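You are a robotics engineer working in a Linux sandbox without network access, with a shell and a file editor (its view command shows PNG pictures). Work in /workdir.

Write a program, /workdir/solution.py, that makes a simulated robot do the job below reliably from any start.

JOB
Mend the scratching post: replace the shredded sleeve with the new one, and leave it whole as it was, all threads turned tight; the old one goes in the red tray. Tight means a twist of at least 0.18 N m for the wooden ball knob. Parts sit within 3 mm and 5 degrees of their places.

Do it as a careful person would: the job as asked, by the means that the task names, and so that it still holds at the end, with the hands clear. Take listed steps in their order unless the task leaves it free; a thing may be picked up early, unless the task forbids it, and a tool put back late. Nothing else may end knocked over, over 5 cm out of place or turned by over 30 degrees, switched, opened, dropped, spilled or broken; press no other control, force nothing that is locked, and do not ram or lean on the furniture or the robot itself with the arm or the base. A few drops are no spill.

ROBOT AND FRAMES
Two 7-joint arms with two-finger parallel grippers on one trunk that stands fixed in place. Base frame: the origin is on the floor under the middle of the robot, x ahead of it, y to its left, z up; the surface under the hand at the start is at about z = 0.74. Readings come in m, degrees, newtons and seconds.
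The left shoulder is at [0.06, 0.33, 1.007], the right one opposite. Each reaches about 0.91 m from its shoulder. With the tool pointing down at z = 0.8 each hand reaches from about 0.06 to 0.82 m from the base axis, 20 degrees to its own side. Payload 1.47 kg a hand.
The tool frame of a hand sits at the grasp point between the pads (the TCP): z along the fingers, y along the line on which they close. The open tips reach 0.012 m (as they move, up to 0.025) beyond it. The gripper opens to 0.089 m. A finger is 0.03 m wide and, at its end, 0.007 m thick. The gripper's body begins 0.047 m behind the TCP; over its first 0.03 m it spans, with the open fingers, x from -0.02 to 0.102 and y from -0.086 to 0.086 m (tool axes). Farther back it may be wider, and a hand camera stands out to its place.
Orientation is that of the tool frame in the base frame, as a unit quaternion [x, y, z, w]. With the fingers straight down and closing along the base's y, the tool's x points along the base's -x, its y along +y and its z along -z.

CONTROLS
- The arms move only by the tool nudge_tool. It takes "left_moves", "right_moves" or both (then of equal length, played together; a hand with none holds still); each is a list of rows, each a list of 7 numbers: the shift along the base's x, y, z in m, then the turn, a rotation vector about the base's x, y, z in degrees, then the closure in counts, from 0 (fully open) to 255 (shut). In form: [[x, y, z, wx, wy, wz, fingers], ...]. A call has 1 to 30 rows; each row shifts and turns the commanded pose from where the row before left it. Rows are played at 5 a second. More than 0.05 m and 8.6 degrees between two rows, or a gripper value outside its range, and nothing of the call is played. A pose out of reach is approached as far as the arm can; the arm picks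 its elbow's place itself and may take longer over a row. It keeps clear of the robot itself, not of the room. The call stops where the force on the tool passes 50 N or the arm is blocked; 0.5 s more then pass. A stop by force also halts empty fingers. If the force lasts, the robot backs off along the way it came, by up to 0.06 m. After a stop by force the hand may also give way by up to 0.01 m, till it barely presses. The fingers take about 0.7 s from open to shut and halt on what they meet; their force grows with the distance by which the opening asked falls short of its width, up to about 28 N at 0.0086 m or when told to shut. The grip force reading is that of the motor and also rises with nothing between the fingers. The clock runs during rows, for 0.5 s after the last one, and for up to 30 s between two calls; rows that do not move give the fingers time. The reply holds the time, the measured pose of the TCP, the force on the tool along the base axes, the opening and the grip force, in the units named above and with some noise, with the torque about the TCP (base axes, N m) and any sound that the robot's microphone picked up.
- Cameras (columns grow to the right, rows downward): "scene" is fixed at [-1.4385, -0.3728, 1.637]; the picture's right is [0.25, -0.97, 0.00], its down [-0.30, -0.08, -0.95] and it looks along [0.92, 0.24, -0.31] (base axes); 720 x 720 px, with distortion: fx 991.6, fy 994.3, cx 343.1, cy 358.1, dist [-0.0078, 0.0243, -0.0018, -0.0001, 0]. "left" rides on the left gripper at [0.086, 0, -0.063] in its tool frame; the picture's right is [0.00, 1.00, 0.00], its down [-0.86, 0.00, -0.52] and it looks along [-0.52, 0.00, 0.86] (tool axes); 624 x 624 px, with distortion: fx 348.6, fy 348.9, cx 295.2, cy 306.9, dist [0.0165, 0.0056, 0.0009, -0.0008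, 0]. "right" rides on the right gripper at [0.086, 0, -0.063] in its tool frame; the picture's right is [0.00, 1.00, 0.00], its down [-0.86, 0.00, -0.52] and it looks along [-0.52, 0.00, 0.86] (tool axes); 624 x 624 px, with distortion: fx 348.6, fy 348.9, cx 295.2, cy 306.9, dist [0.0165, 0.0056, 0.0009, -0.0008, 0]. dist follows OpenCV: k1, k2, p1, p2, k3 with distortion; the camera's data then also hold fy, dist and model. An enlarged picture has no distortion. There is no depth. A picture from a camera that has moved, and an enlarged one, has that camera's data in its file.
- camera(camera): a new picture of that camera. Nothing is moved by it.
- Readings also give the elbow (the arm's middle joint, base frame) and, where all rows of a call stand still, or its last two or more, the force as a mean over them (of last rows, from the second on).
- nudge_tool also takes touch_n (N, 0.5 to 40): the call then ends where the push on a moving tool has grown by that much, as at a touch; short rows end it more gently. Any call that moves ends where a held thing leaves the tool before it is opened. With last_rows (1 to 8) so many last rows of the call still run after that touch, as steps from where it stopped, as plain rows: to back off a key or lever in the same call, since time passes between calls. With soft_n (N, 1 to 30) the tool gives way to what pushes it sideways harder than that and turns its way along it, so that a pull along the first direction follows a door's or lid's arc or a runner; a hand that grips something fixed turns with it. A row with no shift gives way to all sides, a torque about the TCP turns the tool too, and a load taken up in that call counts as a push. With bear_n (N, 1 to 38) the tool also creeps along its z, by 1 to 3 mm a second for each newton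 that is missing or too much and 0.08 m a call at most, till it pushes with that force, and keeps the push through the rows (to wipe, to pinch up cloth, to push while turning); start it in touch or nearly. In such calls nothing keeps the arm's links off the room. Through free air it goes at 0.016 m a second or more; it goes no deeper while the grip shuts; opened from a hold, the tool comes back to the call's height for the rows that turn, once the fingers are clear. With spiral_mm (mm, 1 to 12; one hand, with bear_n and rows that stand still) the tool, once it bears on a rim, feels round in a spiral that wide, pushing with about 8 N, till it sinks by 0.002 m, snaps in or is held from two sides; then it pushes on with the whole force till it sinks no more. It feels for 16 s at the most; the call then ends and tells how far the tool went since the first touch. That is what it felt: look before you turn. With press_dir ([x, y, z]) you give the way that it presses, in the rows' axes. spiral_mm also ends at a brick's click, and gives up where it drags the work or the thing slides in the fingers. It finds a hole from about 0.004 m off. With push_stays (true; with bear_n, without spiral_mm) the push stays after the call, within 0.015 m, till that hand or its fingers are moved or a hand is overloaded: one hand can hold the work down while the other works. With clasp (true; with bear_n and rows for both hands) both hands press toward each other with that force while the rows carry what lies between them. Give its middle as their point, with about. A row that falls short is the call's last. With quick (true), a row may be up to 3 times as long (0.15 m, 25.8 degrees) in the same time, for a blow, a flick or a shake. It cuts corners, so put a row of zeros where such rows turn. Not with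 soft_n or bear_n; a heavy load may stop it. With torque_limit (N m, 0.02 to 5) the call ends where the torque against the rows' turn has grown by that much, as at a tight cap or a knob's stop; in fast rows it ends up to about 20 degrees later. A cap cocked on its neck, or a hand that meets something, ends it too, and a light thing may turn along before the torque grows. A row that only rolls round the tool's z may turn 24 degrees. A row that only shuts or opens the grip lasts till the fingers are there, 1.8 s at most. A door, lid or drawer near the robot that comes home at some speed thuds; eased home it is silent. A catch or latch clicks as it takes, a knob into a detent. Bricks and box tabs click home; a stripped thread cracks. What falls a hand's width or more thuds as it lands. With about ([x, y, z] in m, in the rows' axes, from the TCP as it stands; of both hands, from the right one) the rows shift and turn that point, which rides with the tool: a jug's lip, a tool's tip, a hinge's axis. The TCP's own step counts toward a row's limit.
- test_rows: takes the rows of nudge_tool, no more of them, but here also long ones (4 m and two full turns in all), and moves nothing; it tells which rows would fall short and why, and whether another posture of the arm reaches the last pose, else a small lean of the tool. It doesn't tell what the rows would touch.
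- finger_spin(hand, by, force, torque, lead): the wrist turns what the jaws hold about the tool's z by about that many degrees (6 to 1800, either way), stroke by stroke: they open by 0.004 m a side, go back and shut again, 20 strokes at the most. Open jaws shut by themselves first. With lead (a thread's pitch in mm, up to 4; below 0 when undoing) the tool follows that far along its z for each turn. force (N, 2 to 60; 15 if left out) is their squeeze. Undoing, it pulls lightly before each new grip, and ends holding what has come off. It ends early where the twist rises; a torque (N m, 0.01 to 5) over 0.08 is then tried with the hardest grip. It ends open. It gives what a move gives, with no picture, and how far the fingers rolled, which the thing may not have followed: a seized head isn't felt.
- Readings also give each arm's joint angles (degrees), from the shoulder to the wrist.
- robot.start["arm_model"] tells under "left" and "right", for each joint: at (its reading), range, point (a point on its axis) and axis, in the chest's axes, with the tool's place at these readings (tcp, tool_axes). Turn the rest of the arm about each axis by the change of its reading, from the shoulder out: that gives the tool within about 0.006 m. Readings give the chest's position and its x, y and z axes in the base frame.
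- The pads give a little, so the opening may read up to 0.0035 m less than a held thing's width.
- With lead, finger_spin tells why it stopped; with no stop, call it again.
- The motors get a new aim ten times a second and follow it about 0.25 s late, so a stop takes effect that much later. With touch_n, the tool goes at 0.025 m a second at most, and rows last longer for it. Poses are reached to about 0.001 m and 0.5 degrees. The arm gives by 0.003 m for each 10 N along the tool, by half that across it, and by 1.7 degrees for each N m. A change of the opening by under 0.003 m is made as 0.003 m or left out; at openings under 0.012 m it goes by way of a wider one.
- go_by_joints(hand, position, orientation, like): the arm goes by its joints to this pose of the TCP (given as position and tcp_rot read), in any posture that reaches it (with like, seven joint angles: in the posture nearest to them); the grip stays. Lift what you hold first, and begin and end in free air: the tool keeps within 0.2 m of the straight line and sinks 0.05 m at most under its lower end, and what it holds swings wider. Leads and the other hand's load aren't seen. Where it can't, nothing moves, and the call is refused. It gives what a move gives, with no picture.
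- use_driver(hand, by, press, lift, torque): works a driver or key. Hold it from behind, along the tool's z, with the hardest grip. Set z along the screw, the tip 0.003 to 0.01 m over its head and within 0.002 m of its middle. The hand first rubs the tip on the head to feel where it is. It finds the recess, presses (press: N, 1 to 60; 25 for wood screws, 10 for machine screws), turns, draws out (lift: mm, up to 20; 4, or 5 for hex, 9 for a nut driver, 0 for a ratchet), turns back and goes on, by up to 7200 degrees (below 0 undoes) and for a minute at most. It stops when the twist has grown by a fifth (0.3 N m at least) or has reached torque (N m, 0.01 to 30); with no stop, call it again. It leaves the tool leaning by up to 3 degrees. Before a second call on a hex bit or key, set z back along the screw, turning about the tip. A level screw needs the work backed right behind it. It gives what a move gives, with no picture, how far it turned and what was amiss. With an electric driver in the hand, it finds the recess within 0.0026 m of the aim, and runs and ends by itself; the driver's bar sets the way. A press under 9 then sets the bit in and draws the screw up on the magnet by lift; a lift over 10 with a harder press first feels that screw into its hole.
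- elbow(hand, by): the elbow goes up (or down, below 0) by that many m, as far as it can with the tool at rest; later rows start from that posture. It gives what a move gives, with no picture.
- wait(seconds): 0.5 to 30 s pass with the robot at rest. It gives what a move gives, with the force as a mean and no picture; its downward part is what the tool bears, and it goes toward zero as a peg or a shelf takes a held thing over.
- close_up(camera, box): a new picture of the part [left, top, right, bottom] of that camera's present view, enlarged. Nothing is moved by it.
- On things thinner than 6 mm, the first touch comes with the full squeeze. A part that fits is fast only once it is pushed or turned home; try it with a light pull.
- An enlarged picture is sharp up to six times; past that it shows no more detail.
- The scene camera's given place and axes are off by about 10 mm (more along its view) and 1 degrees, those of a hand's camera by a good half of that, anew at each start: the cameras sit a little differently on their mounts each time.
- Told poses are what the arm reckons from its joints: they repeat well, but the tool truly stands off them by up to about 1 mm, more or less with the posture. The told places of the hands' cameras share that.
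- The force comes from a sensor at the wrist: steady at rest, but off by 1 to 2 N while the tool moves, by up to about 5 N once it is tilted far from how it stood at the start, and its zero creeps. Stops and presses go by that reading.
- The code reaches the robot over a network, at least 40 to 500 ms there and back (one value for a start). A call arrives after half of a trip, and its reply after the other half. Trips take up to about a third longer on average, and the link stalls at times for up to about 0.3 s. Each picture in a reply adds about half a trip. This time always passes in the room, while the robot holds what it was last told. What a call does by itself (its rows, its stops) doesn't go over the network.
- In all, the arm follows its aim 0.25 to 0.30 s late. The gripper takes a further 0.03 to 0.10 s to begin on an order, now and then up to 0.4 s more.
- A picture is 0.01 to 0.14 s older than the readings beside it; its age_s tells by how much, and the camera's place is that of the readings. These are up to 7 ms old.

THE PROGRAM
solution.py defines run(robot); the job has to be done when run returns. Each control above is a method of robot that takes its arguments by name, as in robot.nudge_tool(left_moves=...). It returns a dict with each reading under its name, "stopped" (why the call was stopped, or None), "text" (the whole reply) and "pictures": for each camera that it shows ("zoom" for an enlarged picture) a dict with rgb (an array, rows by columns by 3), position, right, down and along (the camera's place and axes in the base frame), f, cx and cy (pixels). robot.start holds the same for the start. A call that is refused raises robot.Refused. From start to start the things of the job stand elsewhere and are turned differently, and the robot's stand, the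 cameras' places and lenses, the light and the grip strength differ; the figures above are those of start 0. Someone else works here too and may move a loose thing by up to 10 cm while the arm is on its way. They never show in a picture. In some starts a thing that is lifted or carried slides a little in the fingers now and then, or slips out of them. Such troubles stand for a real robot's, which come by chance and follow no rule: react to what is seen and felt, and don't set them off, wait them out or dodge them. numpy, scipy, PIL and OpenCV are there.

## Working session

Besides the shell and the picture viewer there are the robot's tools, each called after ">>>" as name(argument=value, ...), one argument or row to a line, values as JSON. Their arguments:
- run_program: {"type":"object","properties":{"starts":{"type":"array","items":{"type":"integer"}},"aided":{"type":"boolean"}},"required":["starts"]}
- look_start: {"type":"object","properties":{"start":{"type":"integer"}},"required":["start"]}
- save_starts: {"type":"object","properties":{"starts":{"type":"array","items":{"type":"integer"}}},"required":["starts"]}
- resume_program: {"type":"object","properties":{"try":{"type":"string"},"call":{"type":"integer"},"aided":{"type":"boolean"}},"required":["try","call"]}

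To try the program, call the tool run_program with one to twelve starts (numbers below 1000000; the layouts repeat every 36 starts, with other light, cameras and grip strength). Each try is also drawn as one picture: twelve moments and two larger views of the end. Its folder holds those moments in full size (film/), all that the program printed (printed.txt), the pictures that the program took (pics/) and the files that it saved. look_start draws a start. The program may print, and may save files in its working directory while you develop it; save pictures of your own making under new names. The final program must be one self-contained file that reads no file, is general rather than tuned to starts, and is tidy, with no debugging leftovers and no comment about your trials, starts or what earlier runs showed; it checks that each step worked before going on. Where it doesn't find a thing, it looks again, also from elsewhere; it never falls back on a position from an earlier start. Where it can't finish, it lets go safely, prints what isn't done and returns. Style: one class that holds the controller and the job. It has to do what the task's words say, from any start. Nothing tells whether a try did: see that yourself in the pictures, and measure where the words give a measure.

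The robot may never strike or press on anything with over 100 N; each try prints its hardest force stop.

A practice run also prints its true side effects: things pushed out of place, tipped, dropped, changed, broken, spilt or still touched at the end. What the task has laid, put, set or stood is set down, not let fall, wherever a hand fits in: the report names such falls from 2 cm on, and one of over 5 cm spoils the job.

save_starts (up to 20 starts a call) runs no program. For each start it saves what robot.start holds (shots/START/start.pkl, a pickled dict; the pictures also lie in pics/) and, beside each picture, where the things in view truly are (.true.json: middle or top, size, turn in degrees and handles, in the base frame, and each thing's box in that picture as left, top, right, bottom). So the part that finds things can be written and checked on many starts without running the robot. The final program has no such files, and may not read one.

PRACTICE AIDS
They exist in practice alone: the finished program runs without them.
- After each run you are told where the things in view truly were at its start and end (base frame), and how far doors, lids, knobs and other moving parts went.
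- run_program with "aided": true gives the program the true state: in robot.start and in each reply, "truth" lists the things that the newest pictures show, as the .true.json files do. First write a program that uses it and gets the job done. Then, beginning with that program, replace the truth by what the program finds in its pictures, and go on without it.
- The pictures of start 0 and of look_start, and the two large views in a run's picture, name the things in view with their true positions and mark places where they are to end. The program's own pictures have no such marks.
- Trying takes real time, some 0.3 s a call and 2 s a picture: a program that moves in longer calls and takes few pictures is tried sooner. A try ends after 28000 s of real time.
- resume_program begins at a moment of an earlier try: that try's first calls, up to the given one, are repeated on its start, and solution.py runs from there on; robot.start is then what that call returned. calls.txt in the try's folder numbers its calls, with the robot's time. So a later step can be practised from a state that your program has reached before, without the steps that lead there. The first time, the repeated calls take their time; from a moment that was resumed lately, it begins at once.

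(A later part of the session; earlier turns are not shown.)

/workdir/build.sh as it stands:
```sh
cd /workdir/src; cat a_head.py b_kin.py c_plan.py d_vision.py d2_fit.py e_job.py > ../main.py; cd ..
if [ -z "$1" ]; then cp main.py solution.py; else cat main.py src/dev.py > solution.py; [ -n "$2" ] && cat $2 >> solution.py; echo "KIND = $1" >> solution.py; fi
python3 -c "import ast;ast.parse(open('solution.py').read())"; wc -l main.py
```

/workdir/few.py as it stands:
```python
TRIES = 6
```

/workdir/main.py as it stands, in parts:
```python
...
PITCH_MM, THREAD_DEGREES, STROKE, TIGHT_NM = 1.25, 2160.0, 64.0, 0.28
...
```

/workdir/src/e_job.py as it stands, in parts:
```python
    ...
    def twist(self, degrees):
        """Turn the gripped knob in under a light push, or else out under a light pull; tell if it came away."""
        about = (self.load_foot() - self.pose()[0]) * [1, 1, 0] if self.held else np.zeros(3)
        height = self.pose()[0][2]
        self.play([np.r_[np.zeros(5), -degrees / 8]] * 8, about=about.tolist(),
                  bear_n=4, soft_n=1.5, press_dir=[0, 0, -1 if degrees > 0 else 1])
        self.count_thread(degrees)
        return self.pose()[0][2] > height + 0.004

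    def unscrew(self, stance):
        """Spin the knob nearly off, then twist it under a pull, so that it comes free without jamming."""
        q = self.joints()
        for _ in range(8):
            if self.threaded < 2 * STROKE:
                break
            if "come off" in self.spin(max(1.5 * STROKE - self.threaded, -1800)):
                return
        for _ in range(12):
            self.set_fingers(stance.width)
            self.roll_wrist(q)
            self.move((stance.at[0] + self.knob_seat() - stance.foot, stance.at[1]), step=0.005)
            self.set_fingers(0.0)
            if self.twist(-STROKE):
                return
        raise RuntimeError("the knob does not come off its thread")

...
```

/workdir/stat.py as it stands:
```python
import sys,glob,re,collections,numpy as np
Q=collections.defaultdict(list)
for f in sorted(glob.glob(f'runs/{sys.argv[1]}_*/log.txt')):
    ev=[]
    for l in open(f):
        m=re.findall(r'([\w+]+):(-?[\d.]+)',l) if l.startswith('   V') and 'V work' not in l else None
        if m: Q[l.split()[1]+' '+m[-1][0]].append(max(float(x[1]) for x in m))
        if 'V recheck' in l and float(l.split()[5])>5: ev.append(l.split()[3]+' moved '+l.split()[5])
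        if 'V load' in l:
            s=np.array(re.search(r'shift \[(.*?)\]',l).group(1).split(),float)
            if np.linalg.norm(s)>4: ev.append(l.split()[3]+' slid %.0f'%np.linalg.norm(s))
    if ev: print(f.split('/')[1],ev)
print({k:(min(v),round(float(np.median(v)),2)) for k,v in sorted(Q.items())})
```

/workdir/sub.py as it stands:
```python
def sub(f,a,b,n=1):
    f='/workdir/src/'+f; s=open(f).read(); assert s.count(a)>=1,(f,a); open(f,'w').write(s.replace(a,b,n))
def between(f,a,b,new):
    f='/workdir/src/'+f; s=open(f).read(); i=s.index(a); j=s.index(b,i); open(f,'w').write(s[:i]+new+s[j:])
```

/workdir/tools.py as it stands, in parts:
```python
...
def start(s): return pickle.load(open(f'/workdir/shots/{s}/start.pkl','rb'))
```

>>> resume_program(
  try="032_start144",
  call=37,
  aided=true,
)

```text
start 144: the program ran to its end; ended at 163 s after 1 calls; force stops 0; side effects: none; picture: runs/033_start144/film.png
truly, at the start (base frame, m): scratching post base middle [0.573, 0.133, 0.861], turned -6.0 degrees; new sleeve middle [0.402, -0.024, 0.791], turned -179.0 degrees; blue sleeve middle [0.573, 0.133, 0.917], turned -6.0 degrees; wooden ball knob middle [0.573, 0.133, 0.997], turned -6.0 degrees; shredded sleeve middle [0.573, 0.133, 0.815], turned -6.0 degrees; post scrap top [0.349, 0.131, 0.744], turned 4.0 degrees
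truly, at the end (base frame, m): scratching post base middle [0.573, 0.133, 0.861], turned -6.0 degrees; new sleeve middle [0.402, -0.024, 0.791], turned -179.0 degrees; blue sleeve middle [0.573, 0.133, 0.917], turned -6.0 degrees; wooden ball knob middle [0.573, 0.133, 1.0], turned 144.0 degrees; shredded sleeve middle [0.573, 0.133, 0.815], turned -6.0 degrees; post scrap top [0.349, 0.131, 0.744], turned 4.0 degrees; yellow lolly mould middle [0.735, 0.26, 0.779], turned 4.0 degrees; purple lolly mould middle [0.777, 0.202, 0.779], turned 4.0 degrees; red tray middle [0.349, 0.131, 0.752], turned 4.0 degrees; leaflet middle [0.561, 0.44, 0.873], turned -10.0 degrees; red lolly mould middle [0.811, 0.265, 0.779], turned 4.0 degrees; green lolly mould middle [0.853, 0.207, 0.779], turned 4.0 degrees; blue lolly mould middle [0.886, 0.27, 0.779], turned 4.0 degrees; orange lolly mould middle [0.928, 0.212, 0.779], turned 4.0 degrees
[('scratching post base', -6.0, [0.573, 0.133, 0.861]), ('wooden ball knob', 144.0, [0.573, 0.133, 1.0])]
```

>>> resume_program(
  try="032_start144",
  call=39,
  aided=true,
)

```text
start 144: the program ran to its end; ended at 273 s after 1 calls; force stops 0; side effects: none; picture: runs/034_start144/film.png
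truly, at the start (base frame, m): scratching post base middle [0.573, 0.133, 0.861], turned -6.0 degrees; new sleeve middle [0.402, -0.024, 0.791], turned -179.0 degrees; blue sleeve middle [0.573, 0.133, 0.917], turned -6.0 degrees; wooden ball knob middle [0.573, 0.133, 0.997], turned -6.0 degrees; shredded sleeve middle [0.573, 0.133, 0.815], turned -6.0 degrees; post scrap top [0.349, 0.131, 0.744], turned 4.0 degrees
truly, at the end (base frame, m): scratching post base middle [0.573, 0.133, 0.861], turned -6.0 degrees; new sleeve middle [0.402, -0.024, 0.791], turned -179.0 degrees; blue sleeve middle [0.573, 0.133, 0.917], turned -6.0 degrees; wooden ball knob middle [0.573, 0.133, 1.005], turned -102.0 degrees; shredded sleeve middle [0.573, 0.133, 0.815], turned -6.0 degrees; post scrap top [0.349, 0.131, 0.744], turned 4.0 degrees; yellow lolly mould middle [0.735, 0.26, 0.779], turned 4.0 degrees; purple lolly mould middle [0.777, 0.202, 0.779], turned 4.0 degrees; red tray middle [0.349, 0.131, 0.752], turned 4.0 degrees; leaflet middle [0.561, 0.44, 0.873], turned -10.0 degrees; red lolly mould middle [0.811, 0.265, 0.779], turned 4.0 degrees; green lolly mould middle [0.853, 0.207, 0.779], turned 4.0 degrees; blue lolly mould middle [0.886, 0.27, 0.779], turned 4.0 degrees; orange lolly mould middle [0.928, 0.212, 0.779], turned 4.0 degrees
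[('scratching post base', -6.0, [0.573, 0.133, 0.861]), ('wooden ball knob', -102.0, [0.573, 0.133, 1.005])]
```

>>> resume_program(
  try="032_start144",
  call=44,
  aided=true,
)

```text
start 144: the program ran to its end; ended at 283 s after 1 calls; force stops 0; side effects: post knob is still touched; picture: runs/035_start144/film.png
truly, at the start (base frame, m): scratching post base middle [0.573, 0.133, 0.861], turned -6.0 degrees; new sleeve middle [0.402, -0.024, 0.791], turned -179.0 degrees; blue sleeve middle [0.573, 0.133, 0.917], turned -6.0 degrees; wooden ball knob middle [0.573, 0.133, 0.997], turned -6.0 degrees; shredded sleeve middle [0.573, 0.133, 0.815], turned -6.0 degrees; post scrap top [0.349, 0.131, 0.744], turned 4.0 degrees
truly, at the end (base frame, m): scratching post base middle [0.573, 0.133, 0.861], turned -6.0 degrees; new sleeve middle [0.402, -0.024, 0.791], turned -179.0 degrees; blue sleeve middle [0.573, 0.133, 0.917], turned -6.0 degrees; wooden ball knob middle [0.573, 0.133, 1.005], turned -38.0 degrees; shredded sleeve middle [0.573, 0.133, 0.815], turned -6.0 degrees; post scrap top [0.349, 0.131, 0.744], turned 4.0 degrees; yellow lolly mould middle [0.735, 0.26, 0.779], turned 4.0 degrees; purple lolly mould middle [0.777, 0.202, 0.779], turned 4.0 degrees; red tray middle [0.349, 0.131, 0.752], turned 4.0 degrees; leaflet middle [0.561, 0.44, 0.873], turned -10.0 degrees; red lolly mould middle [0.811, 0.265, 0.779], turned 4.0 degrees; green lolly mould middle [0.853, 0.207, 0.779], turned 4.0 degrees; blue lolly mould middle [0.886, 0.27, 0.779], turned 4.0 degrees; orange lolly mould middle [0.928, 0.212, 0.779], turned 4.0 degrees
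[('scratching post base', -6.0, [0.573, 0.133, 0.861]), ('wooden ball knob', -38.0, [0.573, 0.133, 1.005])]
```

```bash
cd /workdir && cat > solution.py <<'E'
def run(robot):
    s=robot.start
    print(s["left_position"],s["left_contact_force"],s["left_ft_torque"],s["left_tcp_rot"])
    r=robot.camera(camera="left")
    print([(t["name"],t.get("yaw"),t.get("centre"),t.get("tilt")) for t in r["truth"] if "base" in t["name"] or "knob" in t["name"]])
E
for f in runs/03[012]_*/log.txt; do sed -n '/PICK knob/,/PUT knob/p' $f | awk '/PUT/{exit} {print}' | grep -B1 "press_dir" | grep -v "^--" | sed 's/.*p\[[^,]*, [^,]*, \([0-9.]*\)\].*/\1/' | paste - - | awk '{printf "%.1f ", ($2-$1)*1000}'; echo -n " | "; done
```

```text
0.6 4.3  | 0.5 5.9  | 0.3 4.4  | 0.2 3.9 16.0  | 0.4 3.7 11.6  | 0.5 6.2  | 0.3 3.1 6.3  | 0.2 2.6 14.5  | 0.3 4.9  | 0.4 5.4  | 0.5 5.2  | 0.2 3.8 8.3  | 0.3 3.2 13.3  | 0.2 3.4 9.9  | 0.1 0.1 0.1 1.5 4.9  | 0.5 4.9  | 0.2 4.0 10.3  | 0.9 6.1  | 0.1 3.1 10.4  | 0.6 2.9 11.2  | 0.3 4.1  | 0.2 3.9 12.5  | 0.1 3.9 11.8  | 0.2 5.9  | 0.4 2.9 11.9  | 0.3 4.8  | 0.3 3.7 12.7  | 0.4 3.9 13.1  | 0.1 3.8 2.4 13.8  | 0.4 4.1  | 
```

>>> resume_program(
  try="032_start144",
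  call=49,
  aided=true,
)

```text
start 144: the program ran to its end; ended at 293 s after 1 calls; force stops 0; side effects: post knob is still touched; picture: runs/036_start144/film.png
truly, at the start (base frame, m): scratching post base middle [0.573, 0.133, 0.861], turned -6.0 degrees; new sleeve middle [0.402, -0.024, 0.791], turned -179.0 degrees; blue sleeve middle [0.573, 0.133, 0.917], turned -6.0 degrees; wooden ball knob middle [0.573, 0.133, 0.997], turned -6.0 degrees; shredded sleeve middle [0.573, 0.133, 0.815], turned -6.0 degrees; post scrap top [0.349, 0.131, 0.744], turned 4.0 degrees
truly, at the end (base frame, m): scratching post base middle [0.573, 0.133, 0.861], turned -6.0 degrees; new sleeve middle [0.402, -0.024, 0.791], turned -179.0 degrees; blue sleeve middle [0.573, 0.133, 0.917], turned -6.0 degrees; wooden ball knob middle [0.574, 0.133, 1.008], turned 26.0 degrees; shredded sleeve middle [0.573, 0.133, 0.815], turned -6.0 degrees; post scrap top [0.349, 0.131, 0.744], turned 4.0 degrees; yellow lolly mould middle [0.735, 0.26, 0.779], turned 4.0 degrees; purple lolly mould middle [0.777, 0.202, 0.779], turned 4.0 degrees; red tray middle [0.349, 0.131, 0.752], turned 4.0 degrees; leaflet middle [0.561, 0.44, 0.873], turned -10.0 degrees; red lolly mould middle [0.811, 0.265, 0.779], turned 4.0 degrees; green lolly mould middle [0.853, 0.207, 0.779], turned 4.0 degrees; blue lolly mould middle [0.886, 0.27, 0.779], turned 4.0 degrees; orange lolly mould middle [0.928, 0.212, 0.779], turned 4.0 degrees
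[0.5745, 0.1333, 1.02] [-0.9, 0.5, 0.0] [0.03, 0.02, -0.01] [0.927, 0.376, 0.0, 0.0]
[('scratching post base', -6.0, [0.573, 0.133, 0.861], 0), ('wooden ball knob', 26.0, [0.574, 0.133, 1.008], 1)]
```

>>> resume_program(
  try="032_start144",
  call=54,
  aided=true,
)

```text
start 144: the program ran to its end; ended at 302 s after 1 calls; force stops 0; side effects: post knob is still touched; picture: runs/037_start144/film.png
truly, at the start (base frame, m): scratching post base middle [0.573, 0.133, 0.861], turned -6.0 degrees; new sleeve middle [0.402, -0.024, 0.791], turned -179.0 degrees; blue sleeve middle [0.573, 0.133, 0.917], turned -6.0 degrees; wooden ball knob middle [0.573, 0.133, 0.997], turned -6.0 degrees; shredded sleeve middle [0.573, 0.133, 0.815], turned -6.0 degrees; post scrap top [0.349, 0.131, 0.744], turned 4.0 degrees
truly, at the end (base frame, m): scratching post base middle [0.574, 0.132, 0.861], turned 6.0 degrees; new sleeve middle [0.402, -0.024, 0.791], turned -179.0 degrees; blue sleeve middle [0.574, 0.132, 0.917], turned 6.0 degrees; wooden ball knob middle [0.573, 0.132, 1.006], turned 55.0 degrees; shredded sleeve middle [0.574, 0.132, 0.815], turned 6.0 degrees; post scrap top [0.349, 0.131, 0.744], turned 4.0 degrees; yellow lolly mould middle [0.735, 0.26, 0.779], turned 4.0 degrees; purple lolly mould middle [0.777, 0.202, 0.779], turned 4.0 degrees; red tray middle [0.349, 0.131, 0.752], turned 4.0 degrees; leaflet middle [0.561, 0.44, 0.873], turned -10.0 degrees; red lolly mould middle [0.811, 0.265, 0.779], turned 4.0 degrees; green lolly mould middle [0.853, 0.207, 0.779], turned 4.0 degrees; blue lolly mould middle [0.886, 0.27, 0.779], turned 4.0 degrees; orange lolly mould middle [0.928, 0.212, 0.779],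 turned 4.0 degrees
[0.574, 0.1329, 1.0192] [0.2, -0.1, -0.2] [0.02, 0.0, 0.0] [0.925, 0.38, 0.002, 0.0]
[('scratching post base', 6.0, [0.574, 0.132, 0.861], 0), ('wooden ball knob', 55.0, [0.573, 0.132, 1.006], 0)]
```

```bash
cd /workdir && cat > solution.py <<'E'
def run(robot):
    def show(s):
        r=robot.camera(camera="left")
        print(s["stopped"],s["left_position"],s["left_contact_force"],s["left_ft_torque"],s["left_joint angles"][6],[(t.get("yaw"),t.get("centre")[2],t.get("tilt")) for t in r["truth"] if "base" in t["name"] or "knob" in t["name"]])
    show(robot.nudge_tool(left_moves=[[0,0,0,0,0,8,255]]*8,about=[0,0,0],bear_n=4,soft_n=1.5,press_dir=[0,0,1],torque_limit=0.12))
    show(robot.nudge_tool(left_moves=[[0,0,0,0,0,0,255]]*8,about=[0,0,0],bear_n=4,soft_n=1.5,press_dir=[0,0,1],torque_limit=0.12))
E
```

```text
(no output)
```

>>> resume_program(
  try="032_start144",
  call=53,
  aided=true,
)

```text
start 144: the program ran to its end; ended at 304 s after 4 calls; force stops 0; side effects: post knob is still touched; picture: runs/038_start144/film.png
truly, at the start (base frame, m): scratching post base middle [0.573, 0.133, 0.861], turned -6.0 degrees; new sleeve middle [0.402, -0.024, 0.791], turned -179.0 degrees; blue sleeve middle [0.573, 0.133, 0.917], turned -6.0 degrees; wooden ball knob middle [0.573, 0.133, 0.997], turned -6.0 degrees; shredded sleeve middle [0.573, 0.133, 0.815], turned -6.0 degrees; post scrap top [0.349, 0.131, 0.744], turned 4.0 degrees
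truly, at the end (base frame, m): scratching post base middle [0.573, 0.133, 0.861], turned -6.0 degrees; new sleeve middle [0.402, -0.024, 0.791], turned -179.0 degrees; blue sleeve middle [0.573, 0.133, 0.917], turned -6.0 degrees; wooden ball knob middle [0.573, 0.133, 1.015], turned 24.0 degrees; shredded sleeve middle [0.573, 0.133, 0.815], turned -6.0 degrees; post scrap top [0.349, 0.131, 0.744], turned 4.0 degrees; yellow lolly mould middle [0.735, 0.26, 0.779], turned 4.0 degrees; purple lolly mould middle [0.777, 0.202, 0.779], turned 4.0 degrees; red tray middle [0.349, 0.131, 0.752], turned 4.0 degrees; leaflet middle [0.561, 0.44, 0.873], turned -10.0 degrees; red lolly mould middle [0.811, 0.265, 0.779], turned 4.0 degrees; green lolly mould middle [0.853, 0.207, 0.779], turned 4.0 degrees; blue lolly mould middle [0.886, 0.27, 0.779], turned 4.0 degrees; orange lolly mould middle [0.928, 0.212, 0.779], turned 4.0 degrees
stopped in row 2 (left hand): the torque grew by the amount asked; the commanded pose is now the measured one [0.5731, 0.133, 1.0168] [-1.8, -1.0, 0.3] [0.03, 0.0, -0.03] 6.7 [(-6.0, 0.861, 0), (24.0, 1.005, 0)]
None [0.5734, 0.1335, 1.0271] [-0.2, -0.1, -0.2] [0.01, -0.03, 0.0] 6.7 [(-6.0, 0.861, 0), (24.0, 1.015, 0)]
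```

```bash
cd /workdir && python3 - <<'E'
from sub import *
sub('e_job.py','''                  bear_n=4, soft_n=1.5, press_dir=[0, 0, -1 if degrees > 0 else 1])''','''                  bear_n=4, soft_n=1.5, press_dir=[0, 0, -1 if degrees > 0 else 1], torque_limit=0.15)''')
sub('e_job.py','''            if self.twist(-STROKE):
''','''            if self.twist(-STROKE) or self.twist(0):
''')
E
bash build.sh Dev few.py
```

```text
1263 main.py
```

>>> run_program(
  starts=[145,146,147,148,149,150,151,152,154,155],
  aided=true,
)

```text
start 145: the program ran to its end; ended at 786 s after 229 calls; force stops 0; side effects: none; picture: runs/039_start145/film.png
truly, at the start (base frame, m): scratching post base middle [0.588, 0.066, 0.861], turned 7.0 degrees; new sleeve middle [0.455, -0.133, 0.791], turned -16.0 degrees; blue sleeve middle [0.588, 0.066, 0.917], turned 7.0 degrees; wooden ball knob middle [0.588, 0.066, 0.997], turned 7.0 degrees; shredded sleeve middle [0.588, 0.066, 0.815], turned 7.0 degrees; post scrap top [0.357, 0.149, 0.744], turned -13.0 degrees
truly, at the end (base frame, m): scratching post base middle [0.588, 0.067, 0.861], turned 7.0 degrees; new sleeve middle [0.587, 0.068, 0.815], turned -6.0 degrees; blue sleeve middle [0.589, 0.067, 0.917], turned 37.0 degrees; wooden ball knob middle [0.588, 0.067, 0.997], turned -41.0 degrees; shredded sleeve middle [0.357, 0.146, 0.795], turned -4.0 degrees; post scrap top [0.357, 0.149, 0.744], turned -13.0 degrees
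The post is mended.

start 146: the program ran to its end; ended at 829 s after 230 calls; force stops 0; side effects: none; picture: runs/039_start146/film.png
truly, at the start (base frame, m): scratching post base middle [0.591, 0.078, 0.861], turned -25.0 degrees; new sleeve middle [0.374, -0.095, 0.791], turned -115.0 degrees; blue sleeve middle [0.591, 0.078, 0.917], turned -25.0 degrees; wooden ball knob middle [0.591, 0.078, 0.997], turned -25.0 degrees; shredded sleeve middle [0.591, 0.078, 0.815], turned -25.0 degrees; post scrap top [0.357, 0.059, 0.744], turned 173.0 degrees
truly, at the end (base frame, m): scratching post base middle [0.59, 0.078, 0.861], turned -25.0 degrees; new sleeve middle [0.59, 0.079, 0.815], turned -116.0 degrees; blue sleeve middle [0.589, 0.078, 0.917], turned -39.0 degrees; wooden ball knob middle [0.59, 0.078, 0.997], turned -71.0 degrees; shredded sleeve middle [0.361, 0.058, 0.795], turned 5.0 degrees; post scrap top [0.357, 0.059, 0.744], turned 173.0 degrees
The post is mended.

start 147: the program ran to its end; ended at 720 s after 220 calls; force stops 0; side effects: none; picture: runs/039_start147/film.png
truly, at the start (base frame, m): scratching post base middle [0.626, -0.073, 0.861], turned -31.0 degrees; new sleeve middle [0.364, 0.044, 0.791], turned 5.0 degrees; blue sleeve middle [0.626, -0.073, 0.917], turned -31.0 degrees; wooden ball knob middle [0.626, -0.073, 0.997], turned -31.0 degrees; shredded sleeve middle [0.626, -0.073, 0.815], turned -31.0 degrees; post scrap top [0.489, 0.135, 0.744], turned -50.0 degrees
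truly, at the end (base frame, m): scratching post base middle [0.626, -0.073, 0.861], turned -31.0 degrees; new sleeve middle [0.627, -0.074, 0.815], turned -25.0 degrees; blue sleeve middle [0.627, -0.074, 0.917], turned -32.0 degrees; wooden ball knob middle [0.626, -0.073, 0.997], turned -70.0 degrees; shredded sleeve middle [0.486, 0.136, 0.795], turned -1.0 degrees; post scrap top [0.489, 0.135, 0.744], turned -50.0 degrees
The post is mended.

start 148: the program ran to its end; ended at 737 s after 224 calls; force stops 0; side effects: none; picture: runs/039_start148/film.png
truly, at the start (base frame, m): scratching post base middle [0.592, -0.082, 0.861], turned -14.0 degrees; new sleeve middle [0.408, -0.136, 0.791], turned 101.0 degrees; blue sleeve middle [0.592, -0.082, 0.917], turned -14.0 degrees; wooden ball knob middle [0.592, -0.082, 0.997], turned -14.0 degrees; shredded sleeve middle [0.592, -0.082, 0.815], turned -14.0 degrees; post scrap top [0.38, 0.086, 0.744], turned -16.0 degrees
truly, at the end (base frame, m): scratching post base middle [0.591, -0.082, 0.861], turned -14.0 degrees; new sleeve middle [0.592, -0.082, 0.815], turned 121.0 degrees; blue sleeve middle [0.591, -0.082, 0.917], turned -8.0 degrees; wooden ball knob middle [0.591, -0.082, 0.997], turned -59.0 degrees; shredded sleeve middle [0.378, 0.086, 0.795], turned -3.0 degrees; post scrap top [0.38, 0.086, 0.744], turned -16.0 degrees
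The post is mended.

start 149: the program ran to its end; ended at 782 s after 228 calls; force stops 0; side effects: none; picture: runs/039_start149/film.png
truly, at the start (base frame, m): scratching post base middle [0.532, 0.132, 0.861], turned -7.0 degrees; new sleeve middle [0.285, 0.049, 0.791], turned -166.0 degrees; blue sleeve middle [0.532, 0.132, 0.917], turned -7.0 degrees; wooden ball knob middle [0.532, 0.132, 0.997], turned -7.0 degrees; shredded sleeve middle [0.532, 0.132, 0.815], turned -7.0 degrees; post scrap top [0.314, 0.193, 0.744], turned 3.0 degrees
truly, at the end (base frame, m): scratching post base middle [0.532, 0.132, 0.861], turned -7.0 degrees; new sleeve middle [0.531, 0.133, 0.815], turned -146.0 degrees; blue sleeve middle [0.533, 0.132, 0.917], turned -11.0 degrees; wooden ball knob middle [0.532, 0.132, 0.997], turned -58.0 degrees; shredded sleeve middle [0.315, 0.192, 0.795], turned -28.0 degrees; post scrap top [0.314, 0.193, 0.744], turned 3.0 degrees
The post is mended.

start 150: the program ran to its end; ended at 797 s after 235 calls; force stops 0; side effects: none; picture: runs/039_start150/film.png
truly, at the start (base frame, m): scratching post base middle [0.593, 0.097, 0.861], turned 17.0 degrees; new sleeve middle [0.411, -0.105, 0.791], turned -74.0 degrees; blue sleeve middle [0.593, 0.097, 0.917], turned 17.0 degrees; wooden ball knob middle [0.593, 0.097, 0.997], turned 17.0 degrees; shredded sleeve middle [0.593, 0.097, 0.815], turned 17.0 degrees; post scrap top [0.369, 0.03, 0.744], turned 2.0 degrees
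truly, at the end (base frame, m): scratching post base middle [0.593, 0.098, 0.861], turned 17.0 degrees; new sleeve middle [0.593, 0.098, 0.815], turned -65.0 degrees; blue sleeve middle [0.594, 0.098, 0.917], turned 17.0 degrees; wooden ball knob middle [0.593, 0.098, 0.997], turned -48.0 degrees; shredded sleeve middle [0.369, 0.029, 0.795], turned 57.0 degrees; post scrap top [0.369, 0.03, 0.744], turned 2.0 degrees
The post is mended.

start 151: the program ran to its end; ended at 733 s after 227 calls; force stops 0; side effects: none; picture: runs/039_start151/film.png
truly, at the start (base frame, m): scratching post base middle [0.62, -0.148, 0.861], turned -21.0 degrees; new sleeve middle [0.38, -0.21, 0.791], turned -147.0 degrees; blue sleeve middle [0.62, -0.148, 0.917], turned -21.0 degrees; wooden ball knob middle [0.62, -0.148, 0.997], turned -21.0 degrees; shredded sleeve middle [0.62, -0.148, 0.815], turned -21.0 degrees; post scrap top [0.405, -0.013, 0.744], turned -11.0 degrees
truly, at the end (base frame, m): scratching post base middle [0.619, -0.149, 0.861], turned -21.0 degrees; new sleeve middle [0.619, -0.149, 0.815], turned -177.0 degrees; blue sleeve middle [0.62, -0.149, 0.917], turned -11.0 degrees; wooden ball knob middle [0.619, -0.149, 0.997], turned -70.0 degrees; shredded sleeve middle [0.405, -0.015, 0.795], turned 15.0 degrees; post scrap top [0.405, -0.013, 0.744], turned -11.0 degrees
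The post is mended.

start 152: the program ran to its end; ended at 717 s after 228 calls; force stops 0; side effects: none; picture: runs/039_start152/film.png
truly, at the start (base frame, m): scratching post base middle [0.566, 0.093, 0.861], turned 0.0 degrees; new sleeve middle [0.396, -0.088, 0.791], turned -15.0 degrees; blue sleeve middle [0.566, 0.093, 0.917], turned 0.0 degrees; wooden ball knob middle [0.566, 0.093, 0.997], turned 0.0 degrees; shredded sleeve middle [0.566, 0.093, 0.815], turned 0.0 degrees; post scrap top [0.35, 0.088, 0.744], turned 8.0 degrees
truly, at the end (base frame, m): scratching post base middle [0.566, 0.093, 0.861], turned 0.0 degrees; new sleeve middle [0.566, 0.093, 0.815], turned -15.0 degrees; blue sleeve middle [0.566, 0.093, 0.917], turned 0.0 degrees; wooden ball knob middle [0.566, 0.093, 0.997], turned -50.0 degrees; shredded sleeve middle [0.349, 0.086, 0.795], turned -19.0 degrees; post scrap top [0.35, 0.088, 0.744], turned 8.0 degrees; leaflet middle [0.476, 0.436, 0.873], turned 19.0 degrees
The post is mended.

start 154: the program ran to its end; ended at 727 s after 231 calls; force stops 0; side effects: none; picture: runs/039_start154/film.png
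truly, at the start (base frame, m): scratching post base middle [0.567, 0.088, 0.861], turned -14.0 degrees; new sleeve middle [0.355, 0.048, 0.791], turned -63.0 degrees; blue sleeve middle [0.567, 0.088, 0.917], turned -14.0 degrees; wooden ball knob middle [0.567, 0.088, 0.997], turned -14.0 degrees; shredded sleeve middle [0.567, 0.088, 0.815], turned -14.0 degrees; post scrap top [0.331, 0.189, 0.744], turned 1.0 degrees; red tray middle [0.331, 0.189, 0.752], turned 1.0 degrees
truly, at the end (base frame, m): scratching post base middle [0.567, 0.088, 0.861], turned -14.0 degrees; new sleeve middle [0.568, 0.088, 0.815], turned -63.0 degrees; blue sleeve middle [0.567, 0.088, 0.917], turned -14.0 degrees; wooden ball knob middle [0.567, 0.088, 0.997], turned -64.0 degrees; shredded sleeve middle [0.331, 0.189, 0.795], turned 26.0 degrees; post scrap top [0.331, 0.189, 0.744], turned 1.0 degrees; leaflet middle [0.444, 0.532, 0.873], turned 1.0 degrees
The post is mended.

start 155: the program ran to its end; ended at 791 s after 229 calls; force stops 0; side effects: none; picture: runs/039_start155/film.png
truly, at the start (base frame, m): scratching post base middle [0.6, 0.178, 0.861], turned 1.0 degrees; new sleeve middle [0.391, 0.043, 0.791], turned 33.0 degrees; blue sleeve middle [0.6, 0.178, 0.917], turned 1.0 degrees; wooden ball knob middle [0.6, 0.178, 0.997], turned 1.0 degrees; shredded sleeve middle [0.6, 0.178, 0.815], turned 1.0 degrees; post scrap top [0.379, 0.197, 0.744], turned 14.0 degrees
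truly, at the end (base frame, m): scratching post base middle [0.6, 0.178, 0.861], turned 1.0 degrees; new sleeve middle [0.601, 0.177, 0.815], turned 23.0 degrees; blue sleeve middle [0.6, 0.177, 0.917], turned 2.0 degrees; wooden ball knob middle [0.6, 0.178, 0.997], turned -47.0 degrees; shredded sleeve middle [0.378, 0.195, 0.795], turned 32.0 degrees; post scrap top [0.379, 0.197, 0.744], turned 14.0 degrees; leaflet middle [0.533, 0.534, 0.873], turned 24.0 degrees
The post is mended.
```

```bash
cd /workdir && python3 stat.py 039; grep -h -o -i "sound[^|]*" runs/03[0129]_*/log.txt | sort | uniq -c; grep -h "torque grew" runs/039*/log.txt | wc -l; grep -n finger_spin runs/039_start147/calls.txt | tail -1;  grep -n finger_spin runs/039_start152/calls.txt | tail -1; cat > solution.py <<'E'
def run(robot):
    h="left" if robot.start["left_position"][2]<1.1 else "right"
    def show(s):
        r=robot.camera(camera=h)
        print(s[h+"_ft_torque"][2],round(s[h+"_joint angles"][6]),[t.get("yaw") for t in r["truth"] if "base" in t["name"] or "knob" in t["name"]],end=" | ")
    show(robot.nudge_tool(**{h+"_moves":[[0,0,0,0,0,0,255]]*4}))
    for _ in range(7):
        show(robot.nudge_tool(**{h+"_moves":[[0,0,0,0,0,-1,255]]*2+[[0,0,0,0,0,0,255]]}))
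    print()
    s=robot.nudge_tool(**{h+"_moves":[[0,0,0,0,0,-1,255]]*20},torque_limit=0.2); print(s["stopped"]); show(s)
E
```

```text
039_start146 ['new slid 10']
039_start148 ['blue slid 32']
039_start149 ['new slid 7']
039_start150 ['old slid 4']
{'load blue': (0.81, 0.88), 'load knob': (0.49, 0.59), 'load new': (0.68, 0.77), 'load old': (0.58, 0.69), 'post core': (0.9, 0.92), 'post old+blue+knob': (0.42, 0.51), 'post rod': (0.65, 0.75), 'post rod+new': (0.59, 0.72), 'recheck blue': (0.67, 0.85), 'recheck knob': (0.57, 0.63), 'recheck new': (0.69, 0.76), 'recheck old': (0.42, 0.62), 'tray tray': (0.6, 0.76)}
0
211:211 705.1 s finger_spin
219:219 703.0 s finger_spin
```

>>> resume_program(
  try="039_start147",
  call=211,
  aided=true,
)

```text
start 147: the program ran to its end; ended at 722 s after 18 calls; force stops 0; side effects: post knob is still touched; picture: runs/040_start147/film.png
truly, at the start (base frame, m): scratching post base middle [0.626, -0.073, 0.861], turned -31.0 degrees; new sleeve middle [0.364, 0.044, 0.791], turned 5.0 degrees; blue sleeve middle [0.626, -0.073, 0.917], turned -31.0 degrees; wooden ball knob middle [0.626, -0.073, 0.997], turned -31.0 degrees; shredded sleeve middle [0.626, -0.073, 0.815], turned -31.0 degrees; post scrap top [0.489, 0.135, 0.744], turned -50.0 degrees
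truly, at the end (base frame, m): scratching post base middle [0.626, -0.073, 0.861], turned -31.0 degrees; new sleeve middle [0.627, -0.074, 0.815], turned -25.0 degrees; blue sleeve middle [0.627, -0.074, 0.917], turned -32.0 degrees; wooden ball knob middle [0.626, -0.073, 0.997], turned -74.0 degrees; shredded sleeve middle [0.486, 0.136, 0.795], turned -1.0 degrees; post scrap top [0.489, 0.135, 0.744], turned -50.0 degrees; purple lolly mould middle [0.837, -0.127, 0.779], turned -44.0 degrees; yellow lolly mould middle [0.853, -0.057, 0.779], turned -44.0 degrees; red tray middle [0.489, 0.135, 0.752], turned -50.0 degrees; red lolly mould middle [0.907, -0.11, 0.779], turned -44.0 degrees; green lolly mould middle [0.891, -0.181, 0.779], turned -44.0 degrees; leaflet middle [0.877, 0.211, 0.873], turned -45.0 degrees; blue lolly mould middle [0.961, -0.164, 0.779], turned -44.0 degrees; orange lolly mould middle [0.946, -0.234, 0.779], turned -44.0 degrees
0.02 79 [-31.0, -70.0] | 0.36 80 [-31.0, -71.0] | 0.36 82 [-31.0, -71.0] | 0.36 84 [-31.0, -71.0] | 0.38 86 [-31.0, -72.0] | 0.4 88 [-31.0, -73.0] | 0.41 90 [-31.0, -73.0] | 0.44 92 [-31.0, -73.0] | 
None
0.45 111 [-31.0, -74.0] |
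```

>>> resume_program(
  try="039_start152",
  call=219,
  aided=true,
)

```text
start 152: the program ran to its end; ended at 719 s after 18 calls; force stops 0; side effects: post knob is still touched; picture: runs/041_start152/film.png
truly, at the start (base frame, m): scratching post base middle [0.566, 0.093, 0.861], turned 0.0 degrees; new sleeve middle [0.396, -0.088, 0.791], turned -15.0 degrees; blue sleeve middle [0.566, 0.093, 0.917], turned 0.0 degrees; wooden ball knob middle [0.566, 0.093, 0.997], turned 0.0 degrees; shredded sleeve middle [0.566, 0.093, 0.815], turned 0.0 degrees; post scrap top [0.35, 0.088, 0.744], turned 8.0 degrees
truly, at the end (base frame, m): scratching post base middle [0.566, 0.093, 0.861], turned 0.0 degrees; new sleeve middle [0.566, 0.093, 0.815], turned -15.0 degrees; blue sleeve middle [0.566, 0.093, 0.917], turned 0.0 degrees; wooden ball knob middle [0.566, 0.093, 0.997], turned -50.0 degrees; shredded sleeve middle [0.349, 0.086, 0.795], turned -19.0 degrees; post scrap top [0.35, 0.088, 0.744], turned 8.0 degrees; yellow lolly mould middle [0.716, 0.173, 0.779], turned 0.0 degrees; purple lolly mould middle [0.754, 0.112, 0.779], turned 0.0 degrees; red lolly mould middle [0.792, 0.173, 0.779], turned 0.0 degrees; red tray middle [0.35, 0.088, 0.752], turned 8.0 degrees; green lolly mould middle [0.83, 0.112, 0.779], turned 0.0 degrees; blue lolly mould middle [0.868, 0.173, 0.779], turned 0.0 degrees; leaflet middle [0.476, 0.436, 0.873], turned 19.0 degrees; orange lolly mould middle [0.906, 0.112, 0.779], turned 0.0 degrees; white carrying handle middle [0.921, 0.26, 0.807], turned 15.0 degrees
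0.01 -73 [0.0, -50.0] | 0.39 -75 [0.0, -50.0] | 0.34 -77 [0.0, -50.0] | 0.33 -78 [0.0, -50.0] | 0.35 -81 [0.0, -50.0] | 0.38 -82 [0.0, -50.0] | 0.42 -84 [0.0, -50.0] | 0.43 -86 [0.0, -50.0] | 
None
0.47 -106 [0.0, -50.0] |
```

```bash
cd /workdir && bash build.sh && cmp main.py solution.py && python3 - <<'E'
import ast,re
s=open('solution.py').read(); t=ast.parse(s)
names=[n.id for a in t.body if isinstance(a,ast.Assign) for x in a.targets for n in ast.walk(x) if isinstance(n,ast.Name)]
names+=[f.name for c in t.body if isinstance(c,ast.ClassDef) for f in c.body if isinstance(f,ast.FunctionDef)]
names+=[a.asname or a.name for i in t.body if isinstance(i,(ast.Import,ast.ImportFrom)) for a in i.names]
print('used once:',[n for n in names if len(re.findall(r'\b'+n+r'\b',s))<2])
print('suspicious:',re.findall(r'truth|open\(|pickle|imwrite|\.save|sleep',s))
print('max line',max(map(len,s.splitlines())),[i+1 for i,l in enumerate(s.splitlines()) if len(l)>125])
print([l.strip() for l in s.splitlines() if 'print(' in l])
E
python3 -m pyflakes solution.py 2>&1 | head; grep -n "torque_limit\|twist(0)" solution.py; grep -n "#" solution.py | grep -v -- "-----"
```

```text
1263 main.py
used once: ['__init__']
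suspicious: []
max line 141 [33, 42, 569, 772, 773, 776, 787, 790, 883, 896]
['print(f"Setback: {setback}.")', 'print("Not done: " + ", ".join(left) + "." if left else "The post is mended.")']
python3.13: No module named pyflakes
991:                  bear_n=4, soft_n=1.5, press_dir=[0, 0, -1 if degrees > 0 else 1], torque_limit=0.15)
1008:            if self.twist(-STROKE) or self.twist(0):
1024:        if self.twist(0):
23:# The work. A part is placed by its foot (the middle of its bottom face) and its axis.
39:# The hands.
44:# Slanted holds: the fingers' tilt from the part's axis, the TCP's height and distance from that axis, and a cost.
223:        z, relief = points[..., 2], 0.008  # a level floor needs less margin
413:                if joints and self.forearm_room(joints, [self.hand]) > 0.005:  # the arm itself avoids its shoulder
498:                half[1] -= 0.02 * (self.forward(half)[0][0][2] < SAFE_HEIGHT)  # the shoulder lifts the arm
604:            good &= np.linalg.norm(pixels_i - pixels_j[partner], axis=1) > 4  # else it is on the hand itself
```

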